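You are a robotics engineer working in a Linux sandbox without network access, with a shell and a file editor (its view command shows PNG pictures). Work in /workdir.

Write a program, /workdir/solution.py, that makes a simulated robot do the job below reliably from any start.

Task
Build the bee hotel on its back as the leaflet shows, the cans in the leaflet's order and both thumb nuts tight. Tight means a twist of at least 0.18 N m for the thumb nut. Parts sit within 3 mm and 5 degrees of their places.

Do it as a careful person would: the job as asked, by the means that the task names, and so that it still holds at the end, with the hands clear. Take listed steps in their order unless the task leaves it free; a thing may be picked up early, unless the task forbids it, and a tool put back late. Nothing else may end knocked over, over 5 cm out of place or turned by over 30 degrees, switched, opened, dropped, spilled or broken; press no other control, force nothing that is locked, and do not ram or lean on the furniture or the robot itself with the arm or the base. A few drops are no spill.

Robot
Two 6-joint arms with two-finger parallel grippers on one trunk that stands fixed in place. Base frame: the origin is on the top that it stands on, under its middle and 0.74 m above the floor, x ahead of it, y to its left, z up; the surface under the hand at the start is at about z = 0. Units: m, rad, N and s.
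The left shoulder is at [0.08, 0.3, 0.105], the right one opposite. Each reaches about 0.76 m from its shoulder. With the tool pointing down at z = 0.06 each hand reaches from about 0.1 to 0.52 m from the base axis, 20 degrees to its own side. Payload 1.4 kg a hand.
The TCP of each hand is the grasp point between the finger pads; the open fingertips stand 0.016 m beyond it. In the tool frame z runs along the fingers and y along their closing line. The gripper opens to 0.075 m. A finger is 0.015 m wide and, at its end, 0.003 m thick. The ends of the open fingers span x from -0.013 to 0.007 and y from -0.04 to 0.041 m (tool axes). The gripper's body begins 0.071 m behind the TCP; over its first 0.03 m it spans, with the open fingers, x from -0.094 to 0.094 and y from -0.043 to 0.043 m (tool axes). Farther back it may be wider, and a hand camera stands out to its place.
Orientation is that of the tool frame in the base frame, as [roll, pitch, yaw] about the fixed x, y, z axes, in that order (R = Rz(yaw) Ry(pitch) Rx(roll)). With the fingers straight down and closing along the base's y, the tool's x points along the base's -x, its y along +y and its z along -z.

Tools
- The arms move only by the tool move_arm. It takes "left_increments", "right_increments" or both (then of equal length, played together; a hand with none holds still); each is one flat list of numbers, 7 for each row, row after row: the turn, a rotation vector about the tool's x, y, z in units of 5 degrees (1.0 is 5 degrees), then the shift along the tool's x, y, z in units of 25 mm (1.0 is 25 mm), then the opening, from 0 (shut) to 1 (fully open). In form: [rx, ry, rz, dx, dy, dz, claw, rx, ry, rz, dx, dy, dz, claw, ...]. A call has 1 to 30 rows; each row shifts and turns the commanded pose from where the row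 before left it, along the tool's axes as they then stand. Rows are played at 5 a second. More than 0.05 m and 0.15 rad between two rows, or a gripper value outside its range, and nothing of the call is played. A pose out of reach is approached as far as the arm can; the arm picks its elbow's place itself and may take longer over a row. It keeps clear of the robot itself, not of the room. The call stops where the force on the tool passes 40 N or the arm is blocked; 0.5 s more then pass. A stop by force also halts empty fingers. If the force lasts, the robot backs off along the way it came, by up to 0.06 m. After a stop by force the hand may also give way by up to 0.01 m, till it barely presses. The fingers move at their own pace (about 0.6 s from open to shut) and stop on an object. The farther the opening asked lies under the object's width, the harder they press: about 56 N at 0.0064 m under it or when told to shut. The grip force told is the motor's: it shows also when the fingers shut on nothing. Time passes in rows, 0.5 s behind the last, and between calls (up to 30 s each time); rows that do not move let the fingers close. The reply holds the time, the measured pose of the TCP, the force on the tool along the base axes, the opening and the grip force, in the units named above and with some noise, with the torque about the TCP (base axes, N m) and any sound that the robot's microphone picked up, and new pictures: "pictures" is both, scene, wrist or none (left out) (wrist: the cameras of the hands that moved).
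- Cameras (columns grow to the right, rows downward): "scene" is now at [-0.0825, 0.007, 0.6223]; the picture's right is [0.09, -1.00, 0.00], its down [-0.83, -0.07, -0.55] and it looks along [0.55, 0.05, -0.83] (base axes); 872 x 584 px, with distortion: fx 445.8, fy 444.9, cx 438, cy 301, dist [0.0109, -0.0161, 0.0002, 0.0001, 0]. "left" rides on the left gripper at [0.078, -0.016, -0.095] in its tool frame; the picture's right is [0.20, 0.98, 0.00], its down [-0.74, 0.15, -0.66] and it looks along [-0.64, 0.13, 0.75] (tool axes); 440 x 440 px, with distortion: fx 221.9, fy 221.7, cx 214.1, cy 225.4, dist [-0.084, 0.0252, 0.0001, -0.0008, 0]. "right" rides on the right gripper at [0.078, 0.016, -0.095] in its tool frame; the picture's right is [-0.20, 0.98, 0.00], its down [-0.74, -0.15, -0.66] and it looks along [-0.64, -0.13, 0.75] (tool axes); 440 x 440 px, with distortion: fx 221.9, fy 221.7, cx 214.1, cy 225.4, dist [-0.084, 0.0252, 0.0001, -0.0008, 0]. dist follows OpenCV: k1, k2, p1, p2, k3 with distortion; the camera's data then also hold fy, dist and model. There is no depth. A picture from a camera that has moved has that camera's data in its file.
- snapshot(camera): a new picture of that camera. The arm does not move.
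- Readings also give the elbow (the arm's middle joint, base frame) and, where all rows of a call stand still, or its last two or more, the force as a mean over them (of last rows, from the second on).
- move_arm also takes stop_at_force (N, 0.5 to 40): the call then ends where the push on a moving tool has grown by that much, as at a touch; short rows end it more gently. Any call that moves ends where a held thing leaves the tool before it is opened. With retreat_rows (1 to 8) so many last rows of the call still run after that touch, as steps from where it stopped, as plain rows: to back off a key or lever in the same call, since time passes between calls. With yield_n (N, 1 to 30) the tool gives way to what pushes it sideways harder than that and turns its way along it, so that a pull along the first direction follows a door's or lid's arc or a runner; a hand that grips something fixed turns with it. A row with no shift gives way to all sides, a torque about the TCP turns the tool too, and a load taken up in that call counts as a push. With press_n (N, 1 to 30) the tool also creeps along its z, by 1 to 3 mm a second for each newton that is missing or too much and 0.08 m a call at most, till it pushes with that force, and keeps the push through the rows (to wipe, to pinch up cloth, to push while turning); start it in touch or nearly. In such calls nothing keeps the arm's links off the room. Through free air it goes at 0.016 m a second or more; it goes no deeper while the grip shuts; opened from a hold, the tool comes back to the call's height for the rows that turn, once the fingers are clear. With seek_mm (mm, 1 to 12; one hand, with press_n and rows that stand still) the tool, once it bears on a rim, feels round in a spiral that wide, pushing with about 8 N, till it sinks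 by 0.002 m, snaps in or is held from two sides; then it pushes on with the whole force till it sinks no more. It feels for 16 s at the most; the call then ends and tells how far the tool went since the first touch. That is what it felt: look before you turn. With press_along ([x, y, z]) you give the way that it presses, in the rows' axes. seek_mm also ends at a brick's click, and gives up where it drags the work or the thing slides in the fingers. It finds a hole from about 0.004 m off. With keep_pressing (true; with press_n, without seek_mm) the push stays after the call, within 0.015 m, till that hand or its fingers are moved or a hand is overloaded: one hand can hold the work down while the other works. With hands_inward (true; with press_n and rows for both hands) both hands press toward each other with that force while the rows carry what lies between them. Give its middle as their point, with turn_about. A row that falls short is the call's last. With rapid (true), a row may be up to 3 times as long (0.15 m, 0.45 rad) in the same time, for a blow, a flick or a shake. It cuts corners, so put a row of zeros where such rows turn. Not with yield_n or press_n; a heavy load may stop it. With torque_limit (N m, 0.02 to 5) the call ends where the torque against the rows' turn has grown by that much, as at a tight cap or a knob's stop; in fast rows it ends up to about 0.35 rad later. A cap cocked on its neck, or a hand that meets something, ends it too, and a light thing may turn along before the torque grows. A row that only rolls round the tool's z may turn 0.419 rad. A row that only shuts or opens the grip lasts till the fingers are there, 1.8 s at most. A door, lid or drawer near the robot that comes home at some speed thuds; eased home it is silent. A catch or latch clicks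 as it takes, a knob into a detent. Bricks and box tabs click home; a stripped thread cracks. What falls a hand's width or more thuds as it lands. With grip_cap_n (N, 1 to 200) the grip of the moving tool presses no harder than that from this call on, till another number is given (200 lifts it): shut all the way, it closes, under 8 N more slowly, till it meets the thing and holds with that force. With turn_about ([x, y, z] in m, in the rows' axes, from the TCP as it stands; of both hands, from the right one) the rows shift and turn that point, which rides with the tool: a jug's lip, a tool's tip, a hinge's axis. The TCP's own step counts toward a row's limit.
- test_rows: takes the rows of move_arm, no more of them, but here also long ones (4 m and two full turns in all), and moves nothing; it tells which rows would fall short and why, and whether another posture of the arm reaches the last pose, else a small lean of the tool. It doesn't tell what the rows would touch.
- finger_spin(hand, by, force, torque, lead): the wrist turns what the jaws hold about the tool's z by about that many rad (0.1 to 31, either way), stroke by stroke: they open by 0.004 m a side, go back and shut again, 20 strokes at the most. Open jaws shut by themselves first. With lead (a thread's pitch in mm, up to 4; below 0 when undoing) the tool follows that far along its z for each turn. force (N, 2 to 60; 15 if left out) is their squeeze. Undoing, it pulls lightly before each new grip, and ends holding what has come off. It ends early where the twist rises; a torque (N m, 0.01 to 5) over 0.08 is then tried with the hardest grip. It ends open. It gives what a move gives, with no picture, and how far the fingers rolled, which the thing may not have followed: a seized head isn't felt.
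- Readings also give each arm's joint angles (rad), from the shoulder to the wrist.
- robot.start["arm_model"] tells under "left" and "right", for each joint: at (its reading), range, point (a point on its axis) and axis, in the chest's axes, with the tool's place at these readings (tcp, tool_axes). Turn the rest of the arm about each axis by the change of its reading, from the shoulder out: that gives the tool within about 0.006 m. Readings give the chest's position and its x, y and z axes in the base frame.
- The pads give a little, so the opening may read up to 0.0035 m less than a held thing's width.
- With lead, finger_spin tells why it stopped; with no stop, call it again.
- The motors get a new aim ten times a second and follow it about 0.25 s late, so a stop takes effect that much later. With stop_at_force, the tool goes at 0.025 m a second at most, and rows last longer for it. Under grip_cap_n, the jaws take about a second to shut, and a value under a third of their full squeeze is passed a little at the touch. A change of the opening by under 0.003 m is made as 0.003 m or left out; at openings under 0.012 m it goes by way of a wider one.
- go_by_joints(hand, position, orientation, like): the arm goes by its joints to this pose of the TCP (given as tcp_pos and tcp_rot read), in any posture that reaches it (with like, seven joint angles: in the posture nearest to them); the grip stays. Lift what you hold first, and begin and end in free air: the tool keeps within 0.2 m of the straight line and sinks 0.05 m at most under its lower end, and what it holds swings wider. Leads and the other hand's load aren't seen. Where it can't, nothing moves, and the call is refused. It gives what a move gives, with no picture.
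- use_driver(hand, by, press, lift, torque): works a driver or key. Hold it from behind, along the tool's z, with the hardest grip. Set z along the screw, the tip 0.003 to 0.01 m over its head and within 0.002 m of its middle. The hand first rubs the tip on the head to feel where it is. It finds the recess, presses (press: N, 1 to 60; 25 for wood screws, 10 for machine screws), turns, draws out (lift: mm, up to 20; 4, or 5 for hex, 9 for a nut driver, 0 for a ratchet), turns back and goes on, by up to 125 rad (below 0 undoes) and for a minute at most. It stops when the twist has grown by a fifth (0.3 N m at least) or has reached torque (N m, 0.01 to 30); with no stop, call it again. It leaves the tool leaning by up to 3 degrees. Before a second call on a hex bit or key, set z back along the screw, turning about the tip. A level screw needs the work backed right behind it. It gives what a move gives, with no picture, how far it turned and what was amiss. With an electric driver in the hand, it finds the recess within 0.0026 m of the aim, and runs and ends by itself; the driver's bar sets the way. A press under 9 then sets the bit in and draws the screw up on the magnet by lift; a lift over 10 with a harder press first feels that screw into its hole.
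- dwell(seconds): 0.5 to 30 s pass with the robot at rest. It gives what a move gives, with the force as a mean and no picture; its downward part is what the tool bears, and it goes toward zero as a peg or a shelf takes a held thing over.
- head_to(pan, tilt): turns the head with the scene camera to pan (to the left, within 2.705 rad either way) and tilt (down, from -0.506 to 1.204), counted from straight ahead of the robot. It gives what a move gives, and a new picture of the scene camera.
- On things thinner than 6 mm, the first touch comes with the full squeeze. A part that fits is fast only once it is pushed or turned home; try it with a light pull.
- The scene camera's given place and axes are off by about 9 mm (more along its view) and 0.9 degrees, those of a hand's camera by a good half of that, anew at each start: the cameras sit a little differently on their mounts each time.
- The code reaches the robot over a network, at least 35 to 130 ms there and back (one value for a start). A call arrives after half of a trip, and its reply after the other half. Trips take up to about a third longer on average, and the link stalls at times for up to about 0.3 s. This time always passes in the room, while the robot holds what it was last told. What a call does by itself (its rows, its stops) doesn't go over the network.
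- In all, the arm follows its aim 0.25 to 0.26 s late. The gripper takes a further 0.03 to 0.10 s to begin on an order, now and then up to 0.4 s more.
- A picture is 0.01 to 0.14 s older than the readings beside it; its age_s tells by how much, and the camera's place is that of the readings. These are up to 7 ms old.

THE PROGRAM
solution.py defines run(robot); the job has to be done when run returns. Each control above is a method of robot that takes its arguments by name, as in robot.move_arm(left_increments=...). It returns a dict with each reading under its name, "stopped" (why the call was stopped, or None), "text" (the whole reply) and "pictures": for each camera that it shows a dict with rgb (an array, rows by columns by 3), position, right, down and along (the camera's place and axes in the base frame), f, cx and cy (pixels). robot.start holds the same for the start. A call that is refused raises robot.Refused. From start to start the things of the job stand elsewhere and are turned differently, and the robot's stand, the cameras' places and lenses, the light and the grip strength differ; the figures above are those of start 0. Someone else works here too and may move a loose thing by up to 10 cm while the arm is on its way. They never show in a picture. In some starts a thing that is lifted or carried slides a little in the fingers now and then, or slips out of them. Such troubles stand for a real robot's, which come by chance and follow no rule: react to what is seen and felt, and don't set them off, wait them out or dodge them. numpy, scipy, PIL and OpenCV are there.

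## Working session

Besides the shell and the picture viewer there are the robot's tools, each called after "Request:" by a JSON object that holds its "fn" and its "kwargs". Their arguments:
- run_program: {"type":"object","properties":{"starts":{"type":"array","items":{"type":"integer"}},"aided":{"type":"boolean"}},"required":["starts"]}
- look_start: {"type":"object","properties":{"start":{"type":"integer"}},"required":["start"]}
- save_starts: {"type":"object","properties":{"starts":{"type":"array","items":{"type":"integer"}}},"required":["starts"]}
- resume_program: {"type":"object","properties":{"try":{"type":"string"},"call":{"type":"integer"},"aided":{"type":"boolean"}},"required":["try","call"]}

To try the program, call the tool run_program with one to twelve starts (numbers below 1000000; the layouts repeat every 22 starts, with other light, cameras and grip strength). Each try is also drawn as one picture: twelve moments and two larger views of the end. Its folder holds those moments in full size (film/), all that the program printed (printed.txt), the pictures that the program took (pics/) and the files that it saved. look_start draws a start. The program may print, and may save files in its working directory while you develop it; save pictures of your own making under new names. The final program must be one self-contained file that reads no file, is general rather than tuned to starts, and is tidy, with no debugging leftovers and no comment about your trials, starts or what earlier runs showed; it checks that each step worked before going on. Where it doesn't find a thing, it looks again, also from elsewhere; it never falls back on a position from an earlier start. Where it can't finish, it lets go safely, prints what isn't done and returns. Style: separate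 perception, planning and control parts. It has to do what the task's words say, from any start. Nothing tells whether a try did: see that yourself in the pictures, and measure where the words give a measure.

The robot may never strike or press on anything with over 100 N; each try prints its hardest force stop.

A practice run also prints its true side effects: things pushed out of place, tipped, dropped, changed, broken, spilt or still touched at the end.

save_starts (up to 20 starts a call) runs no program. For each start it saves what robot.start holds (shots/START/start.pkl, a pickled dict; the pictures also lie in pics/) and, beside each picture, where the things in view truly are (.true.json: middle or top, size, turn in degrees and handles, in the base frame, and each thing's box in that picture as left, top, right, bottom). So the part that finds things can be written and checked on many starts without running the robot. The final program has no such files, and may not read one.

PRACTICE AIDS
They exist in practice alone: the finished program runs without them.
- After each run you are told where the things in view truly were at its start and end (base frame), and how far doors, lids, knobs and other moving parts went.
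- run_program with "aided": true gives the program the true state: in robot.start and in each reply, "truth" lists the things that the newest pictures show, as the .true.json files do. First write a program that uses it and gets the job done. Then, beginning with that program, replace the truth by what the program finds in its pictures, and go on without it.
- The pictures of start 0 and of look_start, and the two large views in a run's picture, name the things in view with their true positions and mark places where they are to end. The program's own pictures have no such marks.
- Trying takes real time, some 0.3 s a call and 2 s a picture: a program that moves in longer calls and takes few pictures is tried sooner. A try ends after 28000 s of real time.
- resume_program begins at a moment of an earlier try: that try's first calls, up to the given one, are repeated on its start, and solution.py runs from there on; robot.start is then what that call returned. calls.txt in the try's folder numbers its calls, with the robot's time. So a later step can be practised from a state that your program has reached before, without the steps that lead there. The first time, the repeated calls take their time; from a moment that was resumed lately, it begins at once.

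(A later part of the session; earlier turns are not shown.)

```bash
cd /workdir && cat src/b_shape.py src/e_search.py; cat replay.py | head -60; cat mont.py
```

```text
def skin(solids, pitch):
    """Points about a pitch apart all over the faces of some solids."""
    points = [solid.corners for solid in solids]
    for solid in solids:
        for triangle in solid.corners[ConvexHull(solid.corners).simplices]:
            count = math.ceil(1.5 * np.ptp(triangle, axis=0).max() / pitch) + 1
            shares = np.array([(i, j, count - i - j) for i in range(count + 1) for j in range(count + 1 - i)])
            points.append(shares @ triangle / count)
    points = np.vstack(points)
    first = np.unique(np.round(points / pitch), axis=0, return_index=True)[1]
    return points[np.union1d(first, np.arange(sum(len(solid.corners) for solid in solids)))]


class Relief:
    """The height of the highest of some solids over each square mm of the table."""

    CORNER, SIZE = np.array([-150, -800]), np.array([900, 1600])

    def __init__(self, placed):
        self.heights = np.zeros(self.SIZE, np.uint8)
        for solid, pose in placed:
            self.raise_to(solid, pose)

    def cells(self, points):
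        return np.clip(points[..., :2] - (self.CORNER - 0.5), 0, self.SIZE - 1).astype(np.int32)

    def raise_to(self, solid, pose):
        corners = apply(pose, solid.corners)
        cells = self.cells(corners)
        low, high = cells.min(0), cells.max(0) + 1
        mask = np.zeros(high - low, np.uint8)
        cv2.fillConvexPoly(mask, cv2.convexHull(np.ascontiguousarray((cells - low)[:, ::-1])), 1)
        x, y = np.ogrid[low[0]:high[0], low[1]:high[1]]
        top = np.full(mask.shape, min(corners[:, 2].max(), 255))
        for a, b, c, d in solid.planes @ inverse(pose):
            if c > 0.3:
                top = np.minimum(top, -(a * (x + self.CORNER[0]) + b * (y + self.CORNER[1]) + d) / c)
        window = self.heights[low[0]:high[0], low[1]:high[1]]
        np.maximum(window, (np.maximum(top, 0) + 0.5).astype(np.uint8) * mask, out=window)

    def rested(self, poses, points):
        """The poses, each lowered till one of some points rests; and by how much its least supported side hangs free."""
        points, poses, near = apply_each(poses, points).astype(np.float32), poses.copy(), np.ones((5, 5), np.uint8)
        cells = tuple(np.moveaxis(self.cells(points), -1, 0))
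        rises = (cv2.erode(self.heights, near)[cells] - points[..., 2]).max(1)
        gaps = points[..., 2] + rises[:, None] - cv2.dilate(self.heights, near, iterations=2)[cells]
        offsets = points[..., :2] - points[..., :2].mean(1, keepdims=True)
        hangs = [np.where(offsets @ side > -1, gaps, np.inf).min(1) for side in np.float32(circle(1, 6))]
        poses[:, 2, 3] += rises
        return poses, np.max(hangs, 0).clip(0)


class Shape:
    """The model of a thing: convex solids, and the edges and coloured spots that a camera sees on it."""

    def __init__(self):
        self.solids, self.rods, self.strokes = [], [], []
        self.spots, self.normals, self.paints = np.zeros((0, 3)), np.zeros((0, 3)), np.zeros(0, str)

    def add_spots(self, points, normals, paint):
        points = np.reshape(points, (-1, 3))
        self.spots = np.vstack([self.spots, points])
        self.normals = np.vstack([self.normals, np.broadcast_to(normals, points.shape)])
        self.paints = np.r_[self.paints, [paint] * len(points)]

    def keep_spots(self, keep):
        self.spots, self.normals, self.paints = self.spots[keep], self.normals[keep], self.paints[keep]

    def add_line(self, start, end, weight=1.0):
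        start, end = np.asarray(start, float), np.asarray(end, float)
        count = max(2, min(20, int(np.linalg.norm(end - start) / 4)))
        points = start + np.outer((np.arange(count) + 1) / (count + 1), end - start)
        self.strokes.append((points, np.tile(unit(end - start), (count, 1)), weight, 0))

    def add_path(self, corners, z, weight=1.0):
        corners = at_height(corners, z)
        for start, end in zip(corners, corners[1:]):
            self.add_line(start, end, weight)

    def add_ring(self, centre, radius, z, weight=1.0, dark=0):
        """dark is 1 for a hole seen from above and -1 for one seen from below."""
        spokes = circle(1, 12 if radius < 4.5 else 20 if radius < 15 else 36)
        tangents = at_height(spokes @ [[0, 1], [-1, 0]], 0)
        self.strokes.append((at_height(spokes * radius + centre, z), tangents, weight, dark))

    def add_hole(self, centre, radius, z, paint="hole"):
        self.add_ring(centre, radius, z, dark=1)
        self.keep_spots(np.linalg.norm(self.spots - (*centre, z), axis=1) > radius + 1.5)
        self.add_spots(at_height(circle(radius * 0.35, 3, centre), z), UP, paint)

    def add_slab(self, outline, bottom, top, paint, pitch=20):
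        """A prism with coloured spots, but without edges. The outline runs anticlockwise."""
        outline = np.asarray(outline, float)
        self.solids.append(Solid.prism(outline, bottom, top))
        centre = outline.mean(0)
        for start, end in zip(outline, np.roll(outline, -1, 0)):
            count = max(1, int(np.linalg.norm(end - start) / pitch))
            along = start + np.outer((np.arange(count) + 0.5) / count, end - start)
            outward = unit(end - start) @ [[0, -1], [1, 0]]
            self.add_spots(at_height(along - outward * min(4, (start - centre) @ outward), top), UP, paint)
            for share in (0.3, 0.75):
                self.add_spots(at_height(along, bottom + (top - bottom) * share), (*outward, 0), paint)

    def add_walls(self, outline, bottom, top, foot_weight=0.3):
        """The edges of a prism."""
        self.add_path([*outline, outline[0]], top)
        self.add_path([*outline, outline[0]], bottom, foot_weight)
        for x, y in outline:
            self.add_line((x, y, bottom), (x, y, top))

    def add_box(self, depth, length, height, paint, foot=0.0, foot_weight=0.3, pitch=20):
        outline = rectangle(-depth / 2, depth / 2, -length / 2, length / 2)
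        self.add_slab(outline, 0, height, paint, pitch)
        self.add_walls(outline, foot, height, foot_weight)

    def add_rod(self, radius, bottom, top, paint, end_paint=None, centre=(0, 0), end_weights=(0.6, 1.0)):
        self.solids.append(Solid.prism(circle(radius, 16, centre), bottom, top))
        self.rods.append((np.array([(*centre, bottom), (*centre, top)], float), radius))
        for z, weight in zip((bottom, top), end_weights):
            if weight:
                self.add_ring(centre, radius, z, weight)
        if paint:
            for share in np.linspace(0.15, 0.85, 3) if top - bottom > 20 else [0.5]:
                self.add_spots(at_height(circle(radius, 12, centre), bottom + (top - bottom) * share),
                               at_height(circle(1, 12), 0), paint)
            self.add_spots(at_height(circle(radius * 0.78, 10, centre), top), UP, end_paint or paint)

    def with_contents(self, contents):
        """This shape together with others, given as (shape, pose in it)."""
        whole = Shape()
        for shape, pose in [(self, np.eye(4)), *contents]:
            whole.solids += [Solid(apply(pose, solid.corners)) for solid in shape.solids]
            whole.rods += [(apply(pose, ends), radius) for ends, radius in shape.rods]
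            whole.strokes += [(apply(pose, points), tangents @ pose[:3, :3].T, weight, dark)
                              for points, tangents, weight, dark in shape.strokes]
            whole.spots = np.vstack([whole.spots, apply(pose, shape.spots)])
            whole.normals = np.vstack([whole.normals, shape.normals @ pose[:3, :3].T])
            whole.paints = np.r_[whole.paints, shape.paints]
        return whole

    def main_paint(self):
        paints, amounts = np.unique(self.paints, return_counts=True)
        return paints[amounts.argmax()]

    def corners(self):
        return np.vstack([solid.corners for solid in self.solids])

    def cores(self):
        return np.array([solid.centre for solid in self.solids])

    def edges(self, eye):
        """Points, tangents, weights, dark sides and stroke numbers of all edges, seen from eye."""
        strokes = list(self.strokes)
        for (start, end), radius in self.rods:
            axis, count = unit(end - start), max(3, int(np.linalg.norm(end - start) / 4))
            away = np.cross(axis, np.cross(eye - start, axis))
            half = math.acos(min(1.0, radius / max(np.linalg.norm(away), 1e-6)))
            points = start + np.outer((np.arange(count) + 1) / (count + 1), end - start)
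            for angle in (-half, half):
                strokes.append((points + radius * turn(angle * axis) @ unit(away), np.tile(axis, (count, 1)), 1.0, 0))
        sizes = [len(stroke[0]) for stroke in strokes]
        return (np.vstack([stroke[0] for stroke in strokes]), np.vstack([stroke[1] for stroke in strokes]),
                np.repeat([stroke[2] for stroke in strokes], sizes),
                np.repeat([stroke[3] for stroke in strokes], sizes), np.repeat(np.arange(len(strokes)), sizes))


# ======================================================================================
# Perception: searching a picture for a thing by its colours
# ======================================================================================

class Search:
    """Looks for things in one view from a known pose. They count where they stand so far ahead of the blockers."""

    UNSEEN = 0.3    # what a hidden spot counts

    def __init__(self, view, camera, blockers, ahead=12):
        self.view, self.eye, self.to_camera, self.blockers = view, camera[:3, 3], inverse(camera), blockers
        self.depths = np.full(view.coarse_rays.shape[:2], 1e5, np.float32)
        for solid, pose, margin in blockers:
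            self.draw(solid, pose, margin)
        self.depths -= ahead

    def draw(self, solid, pose, margin):
        """Enters the depth of a solid's front for each pixel that it covers."""
        corners = apply(pose, solid.corners + unit(solid.corners - solid.centre) * margin)
        if (corners[:, 2] > 5).all():
            mask, planes = np.zeros(self.depths.shape, np.uint8), solid.planes @ inverse(pose)
            cv2.fillConvexPoly(mask, cv2.convexHull((self.view.project(corners) / 2).round().astype(np.int32)), 1)
            fronts, covered = planes[planes[:, 3] > 0], mask > 0
            depths = fronts[:, 3] / np.maximum(-self.view.coarse_rays[covered] @ fronts[:, :3].T, 1e-6)
            self.depths[covered] = np.minimum(self.depths[covered], np.minimum(depths.max(1, initial=0), corners[:, 2].max()))

    def visible(self, points):
        """Pixels of points in the base frame, and whether each is in plain sight."""
        seen = apply(self.to_camera, points).astype(np.float32)
        pixels = self.view.project(seen)
        columns, rows = np.moveaxis(np.clip(pixels + 1, 0, self.view.size - 1).astype(int) // 2, -1, 0)
        return pixels, self.view.shows(seen, pixels) & (self.depths[rows, columns] > seen[..., 2])

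    def table_tint(self):
        """The table's colour in this picture, if enough of it shows."""
        pixels, visible = self.visible(at_height(grid(100, 480, -400, 400, 10), 0))
        pixels = pixels[visible]
        tints = sample(self.view.tints, pixels[sample(self.view.image, pixels).max(-1) < 245])
        return np.median(tints, 0) if len(tints) > 60 else None

    def colour_scores(self, shape, poses, limit=150):
        """For each pose in the base frame: how well the spots have their paints, and the surroundings not."""
        step = max(1, len(shape.spots) // limit)
        spots, normals, paints = shape.spots[::step], shape.normals[::step], shape.paints[::step]
        rotations = poses[:, :3, :3].transpose(0, 2, 1)
        points = spots @ rotations + poses[:, None, :3, 3]
        weights = np.clip(((normals @ rotations) * unit(self.eye - points)).sum(-1) - 0.15, 0, 0.5)
        pixels, visible = self.visible(points)
        logs, shares = 0, 1e-6
        for paint in set(paints):
            own = paints == paint
            values = np.where(visible[:, own], sample(self.view.likeness(paint), pixels[:, own]), self.UNSEEN)
            weight = weights[:, own].sum(1) + 1e-6
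            logs += np.sqrt(weight) * np.log((values * weights[:, own]).sum(1) / weight + 0.03)
            shares += np.sqrt(weight)
        middle, bearings = pixels.mean(1, keepdims=True), circle(1, 8)
        halo = middle + (1.3 * ((pixels - middle) @ bearings.T).max(1) + 3)[..., None] * bearings
        return np.exp(logs / shares) * (1 - 0.6 * sample(self.view.likeness(shape.main_paint()), halo).mean(1))

    def candidates(self, shape, rest, yaws, area, count):
        """The likeliest poses of a shape that lies as rest does, within an area and a range of yaws."""
        corners = apply(rest, shape.corners())
        radius, height = np.linalg.norm(corners[:, :2], axis=1).max(), corners[:, 2].mean()
        pitch = float(np.clip(radius / 7, 3.5, 14))
        yaw_pitch = 1.8 * pitch / radius if yaws[1] > yaws[0] else 0
        places = grid(*area, pitch)
        pixels, visible = self.visible(places @ np.eye(2, 3) + (*corners[:, :2].mean(0), height))
        density = sample(self.view.likeness(shape.main_paint()), pixels) * visible
        near, wide = (ndimage.uniform_filter(density, max(1, round(size * radius / pitch))) for size in (1, 3.5))
        order = np.argsort((0.7 * wide - near).ravel())[:600 if yaw_pitch else 3000]
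        places = places.reshape(-1, 2)[order[near.ravel()[order] > 0.04]]
        trials = np.array([(*place, yaw) for place in places for yaw in np.arange(yaws[0], yaws[1] + 1e-6, yaw_pitch or 1)])
        nudges = np.array(list(itertools.product((-1, 0, 1), (-1, 0, 1), (-1, 0, 1) if yaw_pitch else (0,))))
        best = []
        for level in range(4 if len(trials) else 0):
            scores = np.concatenate([self.colour_scores(shape, level_poses(part) @ rest, 200 if level else 50)
                                     for part in np.array_split(trials, 1 + len(trials) // 2000)])
            best = []
            for index in np.argsort(-scores)[:400]:
                if len(best) < 2 * count and all(
                        np.linalg.norm(trials[index, :2] - other[:2]) > min(0.8 * radius, 30) or
                        abs(wrap(trials[index, 2] - other[2], max(yaws[1] - yaws[0], 3))) > 0.5 for _, other in best):
                    best.append((scores[index], trials[index]))
            trials = np.vstack([trial + nudges * (pitch, pitch, yaw_pitch) * 0.7 / 1.8 ** level for _, trial in best])
        return [(score, level_poses(trial) @ rest) for score, trial in best[:count]]


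def propped_poses(searches, shape, relief, tilts, area, count):
    """By the colours in several views: the likeliest poses of a shape that rests on other things, tilted about y and x."""
    dice, corners = np.random.default_rng(0), shape.corners()
    size, ends = np.ptp(corners, axis=0).max(), shape.rods[0][0] if shape.rods else corners
    points, seeds = skin(shape.solids, max(5.0, size / 12)), dice.uniform((*area[::2], 0), (*area[1::2], 130), (200000, 3))
    density = dice.random(len(seeds))
    for search in searches:
        pixels, visible = search.visible(seeds)
        density *= np.where(visible, sample(search.view.likeness(shape.main_paint()), pixels), search.UNSEEN) + 0.05

    def judge(trials):
        poses = level_poses(trials[:, :3])
        poses[:, :3, :3] = Rotation.from_euler("ZYX", trials[:, 2:]).as_matrix()
        poses, hangs = relief.rested(poses @ pose_of(None, -corners.mean(0)), points)
        colours = np.mean([search.colour_scores(shape, poses, 70) for search in searches], 0)
        return poses, colours * (0.55 + 0.45 * np.exp(-(hangs / 12) ** 2))

    places = np.tile(seeds[np.argsort(-density)[:1500], :2], (8, 1)) + dice.normal(size=(12000, 2)) * size / 10
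    trials = np.c_[places, dice.uniform(-math.pi, math.pi, len(places)), dice.uniform(-1, 1, (len(places), 2)) ** 3 * tilts]
    for level in range(9):
        poses, scores = map(np.concatenate, zip(*map(judge, np.array_split(trials, 1 + len(trials) // 1500))))
        marks, best = np.sort(apply_each(poses, ends), 1), []
        for index in np.argsort(-scores)[:1000]:
            if len(best) < 48 - 5 * level and (np.abs(marks[best] - marks[index]).max((1, 2)) > size / 6).all():
                best.append(index)
        jitter = dice.normal(size=(60, 1, 5)) * np.r_[size / 10, size / 10, 0.25, 0.25 * np.array(tilts)] * 0.72 ** level
        trials = np.vstack([trials[best], (trials[best] + jitter).reshape(-1, 5)])
        trials[:, 3:] = np.clip(trials[:, 3:], np.negative(tilts), tilts)
    return poses[best[:count]]


def joint_fit(searches, shape, pose):
    """Fits a shape to the edges in several views; gives a fit with their mean score, and the pose in the base frame."""
    for _ in range(2):
        doubt, fits = spread(4, 4), []
        for search in searches:
            fit = best_fit(search.view, shape, search.to_camera @ pose, doubt + spread(0.4, 1.2), search.blockers, 16)
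            if fit:
                fits.append(fit)
                pose, doubt = inverse(search.to_camera) @ fit.pose, np.linalg.inv(np.linalg.inv(doubt) + 0.2 * fit.information)
    return fits and replace(fits[0], score=np.average([fit.score for fit in fits], weights=[fit.count for fit in fits])), pose
"event-level replay: the perception of a recorded run is redone offline with the present src"
import sys,glob,os,json,pickle; sys.path.insert(0,'/workdir')
import numpy as np, cv2, devrun
def picture(f):
    j=json.load(open(f[:-4]+'.json')); j['rgb']=np.ascontiguousarray(cv2.imread(f)[:,:,::-1]); return j
class End(BaseException): pass
class Fake:
    class Refused(Exception): pass
    def __init__(s,run,call,stop=1e9):
        s.rec=pickle.load(open(f'/workdir/runs/{run}/record.pkl','rb')); s.n=call; s.stop=stop
        fs=[f for f in sorted(glob.glob(f'/workdir/runs/{run}/pics/*.png'),key=lambda f:(int(os.path.basename(f).split('_')[0]),f)) if not os.path.basename(f).startswith('000')]
        s.pics=dict(zip([i for i,r in enumerate(s.rec) if r[0] in('snapshot','head_to')],fs))
    def reply(s,i):
        name,args,r=s.rec[i]; r=dict(r)
        if i in s.pics: r['pictures']={args.get('camera','scene'):picture(s.pics[i])}
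        return r
    def __getattr__(s,name):
        def f(**a):
            if s.n>=min(len(s.rec),s.stop) or s.rec[s.n][0]!=name: raise End((s.n,name))
            s.n+=1; return s.reply(s.n-1)
        return f
def zoom(m,view,items,centre,half=45,s=6):
    x0,y0=(np.array(centre)-half).astype(int); x0=int(np.clip(x0,0,view.size[0]-2*half)); y0=int(np.clip(y0,0,view.size[1]-2*half))
    im=cv2.resize((255*(view.rgb[y0:y0+2*half,x0:x0+2*half,::-1]/255.)**.7).astype(np.uint8),None,fx=s,fy=s,interpolation=cv2.INTER_CUBIC)
    for shape,pose,bl,col in items:
        o=m.Outline(view,shape,pose,bl)
        for p in view.project(m.apply(pose,o.points)): cv2.circle(im,tuple(np.round(((p-(x0,y0)+.5)*s-.5)*16).astype(int).tolist()),22,col,-1,cv2.LINE_AA,4)
    return im
def rerun(run,hook,first=0,stop=1e9,own=True):
    "replays a run from its last checkpoint before first, with its own code; hook(m,job,robot,what,*a) sees every note"
    os.chdir('/workdir/tmp'); open('log.txt','w').close(); m=devrun.load(f'/workdir/runs/{run}/all.py' if own else None)
    cps=sorted(int(f[:-4]) for f in os.listdir(f'/workdir/runs/{run}/cp')); call=max([cps[0]]+[c for c in cps if c<=first])
    rb=Fake(run,call,stop); job=devrun.resume(rb,run,call); m.note=lambda *a: hook(m,job,rb,*a); m.print=lambda *a:None
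    try: job.build()
    except (End,m.Stuck) as e: print(run,'ended',rb.n,e)
    return m,job
import sys,cv2,numpy as np
def mont(ims,cols,out,scale=1,labels=None):
    r=[]
    for i,im in enumerate(ims):
        if isinstance(im,str):
            lab=im.split('/')[-1][:-4]; im=cv2.imread(im)
        else: lab=labels[i] if labels else str(i)
        if scale!=1: im=cv2.resize(im,None,fx=scale,fy=scale,interpolation=cv2.INTER_CUBIC if scale>1 else cv2.INTER_AREA)
        im=im.copy(); cv2.putText(im,lab,(4,16),0,0.55,(255,0,255),1,cv2.LINE_AA); r.append(im)
    h=max(i.shape[0] for i in r);w=max(i.shape[1] for i in r)
    r=[cv2.copyMakeBorder(i,0,h-i.shape[0],0,w-i.shape[1],0) for i in r]
    while len(r)%cols: r.append(r[0]*0)
    cv2.imwrite(out,np.vstack([np.hstack(r[i:i+cols]) for i in range(0,len(r),cols)]))
if __name__=='__main__': mont(sys.argv[4:],int(sys.argv[2]),sys.argv[1],float(sys.argv[3]))
```

```bash
cd /workdir/runs/045_start27/ov && python3 ../../../mont.py /workdir/tmp/m.png 3 1.0 033_left.jpg 035_left.jpg 042_left.jpg 058_left.jpg 065_left.jpg 070_left.jpg; cd ..; grep -n -i "stand\|divider" log.txt | head -50 | cut -c1-190
```

```text
11:   0    0.0    sightings scene stand 0.36/0.47@417,387 0.34/0.39@422,409 0.35/0.24@424,428
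61:   6   19.1    sightings scene stand 0.37/0.36@425,421 0.39/0.33@419,368
76:   8   21.5    sightings scene stand 0.38/0.34@424,371
89:  11   30.2    sightings right stand 0.34/0.40@419,377 0.35/0.24@429,415 0.33/0.22@413,289
100:  13   33.1    sightings right stand 0.35/0.49@424,374 0.34/0.28@419,412
111:  15   37.0    sightings right stand 0.33/0.29@369,252 0.35/0.20@342,-65
153:  25   62.3    sightings left stand 0.36/0.24@448,425 0.35/0.22@419,389
167:  26   62.3    sightings scene stand 0.35/0.47@418,405 0.34/0.42@366,475
168:  26   62.3   adopt stand (418.3 405.4 0.0 y0.6 l0.0) merit 0.01
174:  28   66.4    see left stand 0.10 s0 n19 [-0.00 0.00 0.02 | 0.1 -0.4 -0.0]
203:  30   66.4 plan divider left 0.36 direct
207:  33   71.5    see left stand 0.20 s8 n55 [-0.00 -0.02 0.36 | 5.1 -1.0 -0.0]
208:  33   71.5    see left stand 0.61 s9 n59 [-0.09 -0.35 -1.66 | 8.0 -11.0 0.3] loose 1
209:  33   71.5    see left stand 0.61 s1 n59 [0.03 -0.10 -1.65 | 7.9 -10.9 0.3] loose 3
211:  33   71.5    see left divider 0.19 s0 n44 [0.01 -0.11 -0.16 | -0.2 0.1 0.0]
212:  33   71.5    see left divider 0.28 s20 n55 [-0.07 0.72 0.01 | 12.6 3.4 1.3] loose 1
213:  33   71.5    see left divider 0.27 s22 n80 [-2.96 -6.82 -2.92 | -14.0 -2.0 17.7] loose 3
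214:  33   71.5 pick divider left [True, False] (452.0 395.0 8.0 y-0.9 l0.0) pitch 0.00
218:  35   72.6    see left stand 0.42 s1 n46 [0.02 -0.02 -0.01 | 0.5 0.2 0.1]
219:  35   72.6    see left stand 0.75 s0 n63 [0.05 -0.14 -0.43 | -1.1 0.2 0.3] loose 1
221:  35   72.6    see left divider 0.05 s0 n64 [0.01 -0.18 0.09 | -0.2 -0.1 0.2]
222:  35   72.6    see left divider 0.49 s27 n45 [0.13 -0.21 0.27 | 14.6 4.0 1.0] loose 1
223:  35   72.6    see left divider 0.52 s16 n44 [-4.51 -0.47 0.27 | 14.7 5.3 2.0] loose 3
224:  35   72.6 pick divider left [True, True] (458.5 397.1 9.5 y-1.1 l5.0) pitch 0.00
228:  37   74.8 SETBACK the fingers do not get down beside the divider
235:  39   76.2    see scene stand 0.07 s0 n17 [-0.00 0.00 -0.02 | -0.0 -0.1 -0.0]
245:  39   76.2 plan divider left 3.60 direct
250:  42   84.9    see left stand 0.31 s0 n48 [0.00 -0.01 0.03 | 0.3 -0.1 0.0]
251:  42   84.9    see left stand 0.33 s1 n41 [-0.02 -0.06 1.02 | -0.6 -0.3 0.6] loose 1
252:  42   84.9    see left stand 0.33 s11 n110 [0.17 -0.69 0.51 | 38.1 0.7 1.8] loose 3
254:  42   84.9    see left divider 0.06 s0 n56 [0.01 0.01 0.01 | 0.0 -0.0 0.0]
255:  42   84.9    see left divider 0.36 s24 n84 [-0.85 0.97 -0.03 | 13.9 0.3 1.2] loose 1
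256:  42   84.9    see left divider 0.37 s15 n66 [-0.34 5.37 -4.86 | 9.7 1.1 12.9] loose 3
257:  42   84.9 pick divider left [False, False] (398.6 395.5 8.0 y-1.4 l0.0) pitch 0.00
258:  43   84.9    sightings left stand 0.42/0.24@419,399 0.44/0.23@431,393 0.39/0.18@446,356
259:  44   84.9    sightings scene stand 0.36/0.34@420,402
262:  46   92.5    sightings scene stand 0.39/0.38@427,381
263:  46   92.5 SETBACK the stand has moved
269:  47   92.5    see scene stand 0.10 s0 n17 [-0.00 0.00 -0.03 | -0.0 -0.2 -0.0]
278:  47   92.5 plan divider left 2.64 direct
283:  49   99.4    see left stand 0.54 s0 n69 [-0.01 0.00 0.09 | -0.3 -0.2 0.0]
284:  49   99.4    see left stand 0.57 s1 n70 [0.02 0.07 0.15 | -0.5 0.3 1.1] loose 1
285:  49   99.4    see left stand 0.57 s1 n70 [0.01 0.10 0.15 | -0.5 0.3 1.2] loose 3
288:  49   99.4    see left divider 0.40 s50 n95 [2.40 -2.36 -0.33 | 12.9 0.3 14.4]
289:  49   99.4    see left divider 0.47 s21 n86 [-2.14 -0.86 -1.25 | 12.8 -2.9 9.3] loose 1
290:  49   99.4    see left divider 0.64 s11 n82 [4.54 -1.02 0.15 | 13.7 -2.2 5.8] loose 3
291:  49   99.4 pick divider left [True, True] (466.7 394.4 14.8 y-0.9 l0.9) pitch 0.00
296:  51  100.6    see left stand 0.32 s0 n49 [-0.00 -0.01 0.02 | 0.0 0.0 0.1]
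297:  51  100.6    see left stand 0.37 s0 n40 [0.02 -0.03 0.49 | 0.1 -0.1 0.2] loose 1
298:  51  100.6    see left stand 0.47 s6 n84 [-0.05 0.01 0.16 | 28.9 0.2 0.4] loose 3
```

View /workdir/tmp/m.png

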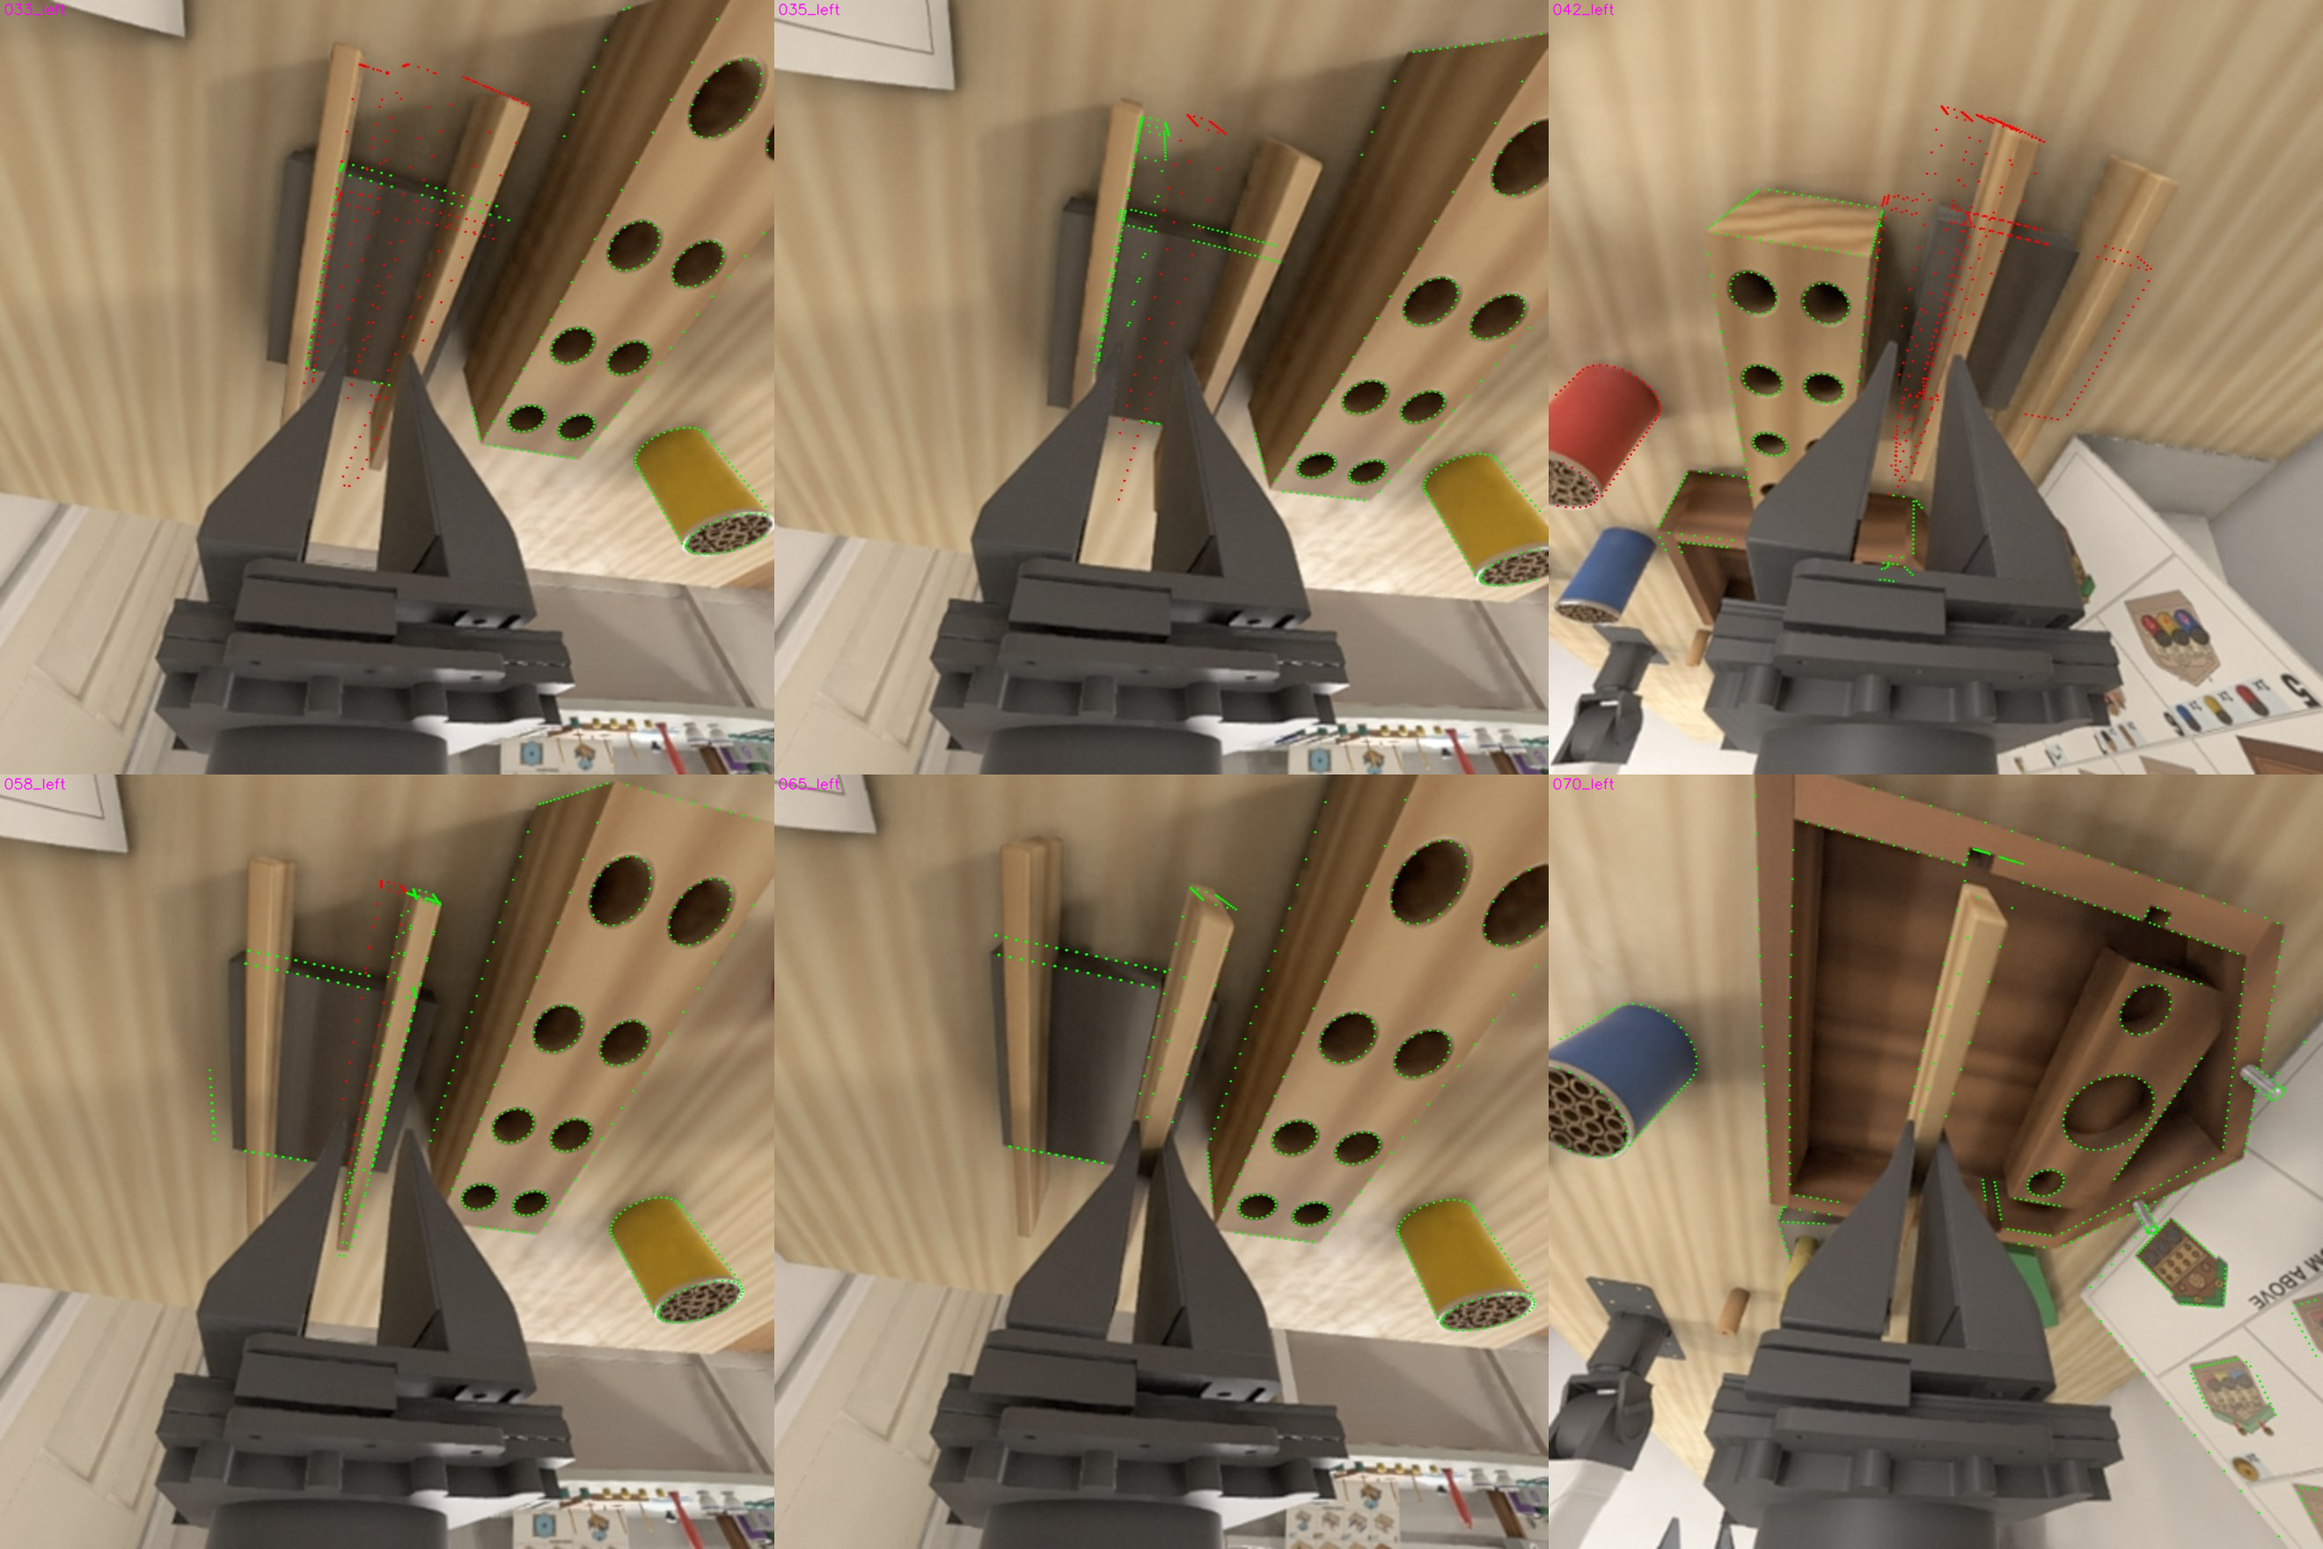

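```bash
cd /workdir && python3 lg.py 045_start27 130 600 -s | cut -c1-200 | head -60; cat runs/045_start27/printed.txt | head -30; ls runs/045_start27/ov | tail -n +61 | tr '\n' ' '
```

```text
B-0.8/0.6 SETBACK the divider does not go in D2.6 TT 
150 divider left 20.37 cramped B7.0/10.1 B7.6/10.2 D7.2 T[0.0 0.0 0.1 -2.1 4.9 0.1] 
194 divider left 5.15 STOP('stopped in row 6 (left hand): the held thing left the tool; the comma) SETBACK the divider has slipped out adopt divider on its side (118.0 -78.7 0.0 y87.4 l0.0) merit 0.61
232 divider on its side right 13.03 relay D1.3 T 
256 divider on its side right 8.98 D0.9 F 
288 divider on its end left 12.72 SETBACK the divider on its end has moved adopt divider on its side (113.6 -62.5 0.0 y103.2 l0.0) merit 0.31 trace 5 side 0.72/0.72 (113.5 -62.6 -0.7 y104.2 l2.5) side
321 divider on its side right 11.01 relay D-0.0 T 
350 divider on its side right 8.17 relay D1.4 T 
374 divider on its side right 3.97 D-0.3 T[0.0 0.0 -0.0 0.4 -2.5 0.0] 
403 divider on its end right 12.89 SETBACK the right hand has no free way there 
405 divider on its end right 14.63 relay SETBACK the right hand has no free way there 
406 divider on its end right 18.40 SETBACK the right hand has no free way there 
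407 divider on its end left 20.04 adopt divider on its end (170.0 -87.6 0.0 y54.8 l0.0) merit 0.66 SETBACK the divider on its end has moved 
413 divider on its end left 12.42 adopt divider on its end (164.1 -106.2 0.0 y48.9 l0.0) merit 0.07 SETBACK the divider on its end has moved 
417 divider on its end right 15.00 relay SETBACK the divider on its end has moved adopt divider on its side (160.4 -71.8 0.0 y54.8 l0.0) merit 0.69 trace 5 side 0.76/0.74 (159.9 -71.3 -1.2 y-125.4 l0.
449 divider on its side left 11.40 relay D0.3 T 
472 divider on its side left 10.88 relay D0.1 T
Trying again: the fingers do not get down beside the divider.
Trying again: the stand has moved.
Trying again: the fingers do not get down beside the divider.
Trying again: the divider does not go in.
Trying again: the divider has slipped out.
Trying again: the divider on its end has moved.
Trying again: the right hand has no free way there.
Trying again: the right hand has no free way there.
Trying again: the right hand has no free way there.
Trying again: the divider on its end has moved.
Trying again: the divider on its end has moved.
Trying again: the divider on its end has moved.
Stopping: the work does not get on.
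Not done: 1 x divider to place, 1 x block to place, 8 x cane to place, 1 x blue can to place, 1 x yellow can to place, 1 x red can to place, 2 x cork to place, 1 x log to place, 1 x roof to place, 2 x thumb nut to place, 2 x thumb nut to tighten.
calls 500 clock 739.9 real 705 cpu 110
164_left.jpg 166_left.jpg 170_left.jpg 175_scene.jpg 176_left.jpg 180_scene.jpg 181_left.jpg 185_left.jpg 193_left.jpg 194_scene.jpg 197_left.jpg 200_left.jpg 206_left.jpg 209_scene.jpg 213_scene.jpg 215_scene.jpg 217_scene.jpg 220_left.jpg 222_left.jpg 227_right.jpg 229_right.jpg 232_t0left.jpg 232_t1left.jpg 232_t2right.jpg 232_t3right.jpg 232_t4scene.jpg 236_right.jpg 238_right.jpg 243_right.jpg 245_right.jpg 247_right.jpg 255_right.jpg 256_scene.jpg 259_right.jpg 261_right.jpg 268_right.jpg 271_right.jpg 275_right.jpg 279_right.jpg 287_right.jpg 288_scene.jpg 294_left.jpg 300_scene.jpg 302_scene.jpg 304_scene.jpg 306_scene.jpg 309_left.jpg 311_left.jpg 316_right.jpg 318_right.jpg 321_t0left.jpg 321_t1left.jpg 321_t2right.jpg 321_t3right.jpg 321_t4scene.jpg 325_right.jpg 328_right.jpg 333_right.jpg 335_right.jpg 337_right.jpg 341_right.jpg 349_right.jpg 350_scene.jpg 353_right.jpg 355_right.jpg 360_right.jpg 362_right.jpg 365_right.jpg 373_right.jpg 374_scene.jpg 377_right.jpg 379_right.jpg 384_right.jpg 387_right.jpg 389_right.jpg 393_right.jpg 402_right.jpg 403_scene.jpg 405_scene.jpg 406_scene.jpg 407_scene.jpg 411_left.jpg 412_left.jpg 413_scene.jpg 415_left.jpg 416_left.jpg 417_scene.jpg 422_right.jpg 428_scene.jpg 430_scene.jpg 432_scene.jpg 434_scene.jpg 437_left.jpg 439_left.jpg 444_right.jpg 446_right.jpg 449_t0left.jpg 449_t1left.jpg 449_t2right.jpg 449_t3right.jpg 449_t4scene.jpg 453_left.jpg 455_left.jpg 461_left.jpg 463_left.jpg 465_left.jpg 471_left.jpg 472_scene.jpg 475_left.jpg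 477_left.jpg 483_left.jpg 485_left.jpg 487_left.jpg 491_left.jpg 497_left.jpg 
```

```bash
cd /workdir/runs/045_start27/ov && python3 ../../../mont.py /workdir/tmp/m.png 4 0.55 279_right.jpg 287_right.jpg 288_scene.jpg 294_left.jpg 393_right.jpg 402_right.jpg 403_scene.jpg 411_left.jpg 415_left.jpg 417_scene.jpg 422_right.jpg 428_scene.jpg; cd ..; awk '$1>=393 && $1<=424' log.txt | grep -v "see scene\|fingers\|see right [frlcbys]\|see left [frlcbys]" | cut -c1-170 | head -70
```

```text
 393  545.8    see right divider on its end 0.79 s0 n68 [-0.02 -0.02 -0.02 | -0.1 -0.1 -0.0]
 394  546.6      mv r d [ 0.05  0.19  0.02  0.07 -0.17  0.33] err [ 0.11 -0.11  0.09 -0.05 -0.2   0.31] bias [-0.03 -0.05 -0.01  0.05 -0.11  0.02] F [-0.6, 0.6, 0.0]
 394  546.6     settle 0.69 -0.48
 395  547.4      mv r d [ 0.05 -0.22  0.04 -0.16 -0.2   0.31] err [ 0.08 -0.02 -0.05  0.21 -0.14 -0.14] bias [-0.02 -0.05 -0.02  0.06 -0.11  0.  ] F [-0.1, 0.4, 0.1]
 395  547.4     settle 0.65 -0.75
 396  548.2      mv r d [ 0.07  0.93  0.77 -1.43 -0.14 -0.22] err [-0.13  0.43  0.15 -0.3   0.14 -0.15] bias [-0.02 -0.05 -0.02  0.06 -0.11  0.  ] F [0.1, -1.0, 1.3]
 397  549.0      mv r d [ 0.02  0.82  0.5  -1.05  0.38 -0.14] err [ 0.14  0.27  0.4  -0.94  0.77  0.1 ] bias [-0.02 -0.05 -0.02  0.06 -0.11  0.  ] F [0.4, -1.2, 2.9]
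 398  549.7      mv r d [ 0.07  0.68  0.75 -1.69  0.77  0.18] err [ 0.04  0.32  0.63 -1.61  1.08  0.3 ] bias [-0.02 -0.05 -0.02  0.06 -0.11  0.  ] F [-0.1, -0.8, 3.3]
 398  549.7   down -0.62 -0.34
 399  550.5      mv r d [ 0.01 -0.16 -0.1   0.19 -0.    0.01] err [ 0.02  0.02 -0.1   0.03  0.07 -0.18] bias [-0.02 -0.05 -0.02  0.06 -0.11  0.  ] F [-0.9, 0.3, -0.6]
 401  554.0      mv r d [ -3.83  -5.05  -5.93  16.6   -8.12 -15.47] err [ 0.04  0.19 -0.16  0.26  0.12 -0.79] bias [-0.02 -0.05 -0.02  0.06 -0.11  0.  ] F [-0.4, 1.2, 0.7
 402  554.0    see right divider on its end 0.73 s4 n74 [0.20 0.06 0.30 | 1.1 0.3 0.0]
 402  554.0    see right thumb nut 0.75 s0 n45 [-0.00 0.01 -0.01 | 0.0 -0.1 -0.0]
 402  554.0 placed [True] [ 0.03  0.01 -0.02  0.36 -2.51  0.03]
 402  554.0 checkpoint
 403  554.0 plan divider on its end right 12.89 direct
 404  557.5 SETBACK the right hand has no free way there
 404  557.5 checkpoint
 405  557.5    sightings scene divider on its end 0.55/0.21@130,-17 0.49/0.17@124,-25 0.82/0.15@130,-18
 405  557.5 plan divider on its end right 14.63 relay
 405  557.5 SETBACK the right hand has no free way there
 405  557.5 checkpoint
 406  557.5    sightings scene divider on its end 0.55/0.21@129,-18 0.49/0.17@123,-25 0.80/0.15@130,-18
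 406  557.5 plan divider on its end right 18.40 direct
 406  557.5 SETBACK the right hand has no free way there
 406  557.5 checkpoint
 407  557.5    sightings scene divider on its end 0.55/0.21@127,-20 0.49/0.16@123,-25 0.80/0.15@131,-18
 407  557.5 plan divider on its end left 20.04 direct
 407  557.5 route right 4359.65 2 27
 408  572.4      mv r d [-71.76  12.46 -46.96   0.59  60.3  -42.89] err [-0.19  0.11  0.18 -0.16  0.09 -0.19] bias [-0.02 -0.05 -0.02  0.06 -0.11  0.  ] F [0.7, -1.4, 0.6
 408  572.4 route left 910.89 1 1
 410  580.4      mv l d [121.83  28.01 -24.01  -2.24 -50.87  84.68] err [-0.02 -0.63  0.34 -0.31 -0.35 -0.  ] bias [-0.    0.11  0.01  0.15  0.01 -0.01] F [-1.4, 3.4, -1.
 411  580.4    see left divider on its end 0.07 s0 n63 [-0.00 0.00 -0.01 | 0.0 -0.0 -0.0]
 411  580.4    see left divider on its end 0.10 s3 n34 [0.15 0.09 0.22 | -5.2 5.3 -0.5] loose 1
 411  580.4    see divider on its end None loose 3
 411  580.4 pick divider on its end left [False] (128.1 -118.3 0.0 y-150.0 l0.0) pitch 48.00
 412  580.4    sightings left divider on its end 0.87/0.78@170,-87 0.82/0.55@153,-111 0.84/0.18@157,-106
 412  580.4   adopt divider on its end (170.0 -87.6 0.0 y54.8 l0.0) merit 0.66
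 412  580.4 SETBACK the divider on its end has moved
 412  580.4 checkpoint
 413  580.4    sightings scene divider on its end 0.83/0.23@220,29 0.73/0.14@130,-18 0.53/0.13@74,-93
 413  580.4 plan divider on its end left 12.42 direct
 413  580.4 route left 135.21 1 1
 414  585.2      mv l d [ -3.79 -18.88  17.7  -13.02  14.85  26.97] err [ 0.01 -0.26  0.16 -0.24 -0.08  0.13] bias [-0.    0.11  0.01  0.15  0.01 -0.01] F [1.3, -1.1, 0.7
 415  585.2    see left divider on its end 0.00 s0 n14 [0.00 -0.00 -0.00 | -0.3 -0.0 0.0]
 415  585.2    see left thumb nut 0.66 s0 n49 [-0.00 0.02 0.01 | -0.1 0.0 -0.1]
 415  585.2 pick divider on its end left [None] (170.0 -87.4 0.0 y54.5 l0.0) pitch 36.00
 416  585.2    sightings left divider on its end 0.87/0.49@164,-106 0.91/0.33@183,-59 0.92/0.15@160,-103
 416  585.2   adopt divider on its end (164.1 -106.2 0.0 y48.9 l0.0) merit 0.07
 416  585.2 SETBACK the divider on its end has moved
 416  585.2 checkpoint
 417  585.2    sightings scene divider on its end 0.56/0.27@235,22 0.54/0.24@136,-19 0.76/0.13@126,-15
 417  585.2 plan divider on its end right 15.00 relay
 417  585.2 route left 884.31 1 1
 419  596.5      mv l d [-117.91   -9.57    6.63   14.56   35.26 -111.42] err [ 0.05  0.49 -0.37 -0.02 -0.16 -0.29] bias [-0.    0.11  0.01  0.15  0.01 -0.01] F [0.5, -1.
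 419  596.5 route right 928.72 1 1
 421  604.5      mv r d [124.24  -7.34  -3.89  -1.74   1.45   9.87] err [ 0.15  0.01 -0.13 -0.17  0.49  0.32] bias [-0.02 -0.05 -0.02  0.06 -0.11  0.  ] F [-0.6, -0.5, -0
 422  604.5    see right divider on its end 0.24 s3 n97 [0.02 0.00 0.11 | 1.2 -2.3 0.0]
 422  604.5    see right divider on its end 0.24 s1 n97 [-0.05 -0.05 0.97 | 1.3 -2.7 -0.0] loose 1
 422  604.5    see right divider on its end 0.23 s0 n97 [0.01 -0.03 -0.63 | 4.2 -2.4 -0.0] loose 3
 422  604.5    see right thumb nut 0.77 s0 n49 [-0.00 -0.01 0.01 | 0.0 0.1 0.1]
 422  604.5 pick divider on its end right [False] (164.3 -105.8 -0.0 y48.9 l0.0) pitch 12.00
 423  604.5    sightings right divider on its end 0.92/0.44@123,-133 0.93/0.27@135,-116 0.81/0.21@156,-99
 424  604.5    sightings scene divider on its end 0.84/0.36@214,22 0.73/0.14@130,-18
 424  604.5 route right 927.18 1 1
```

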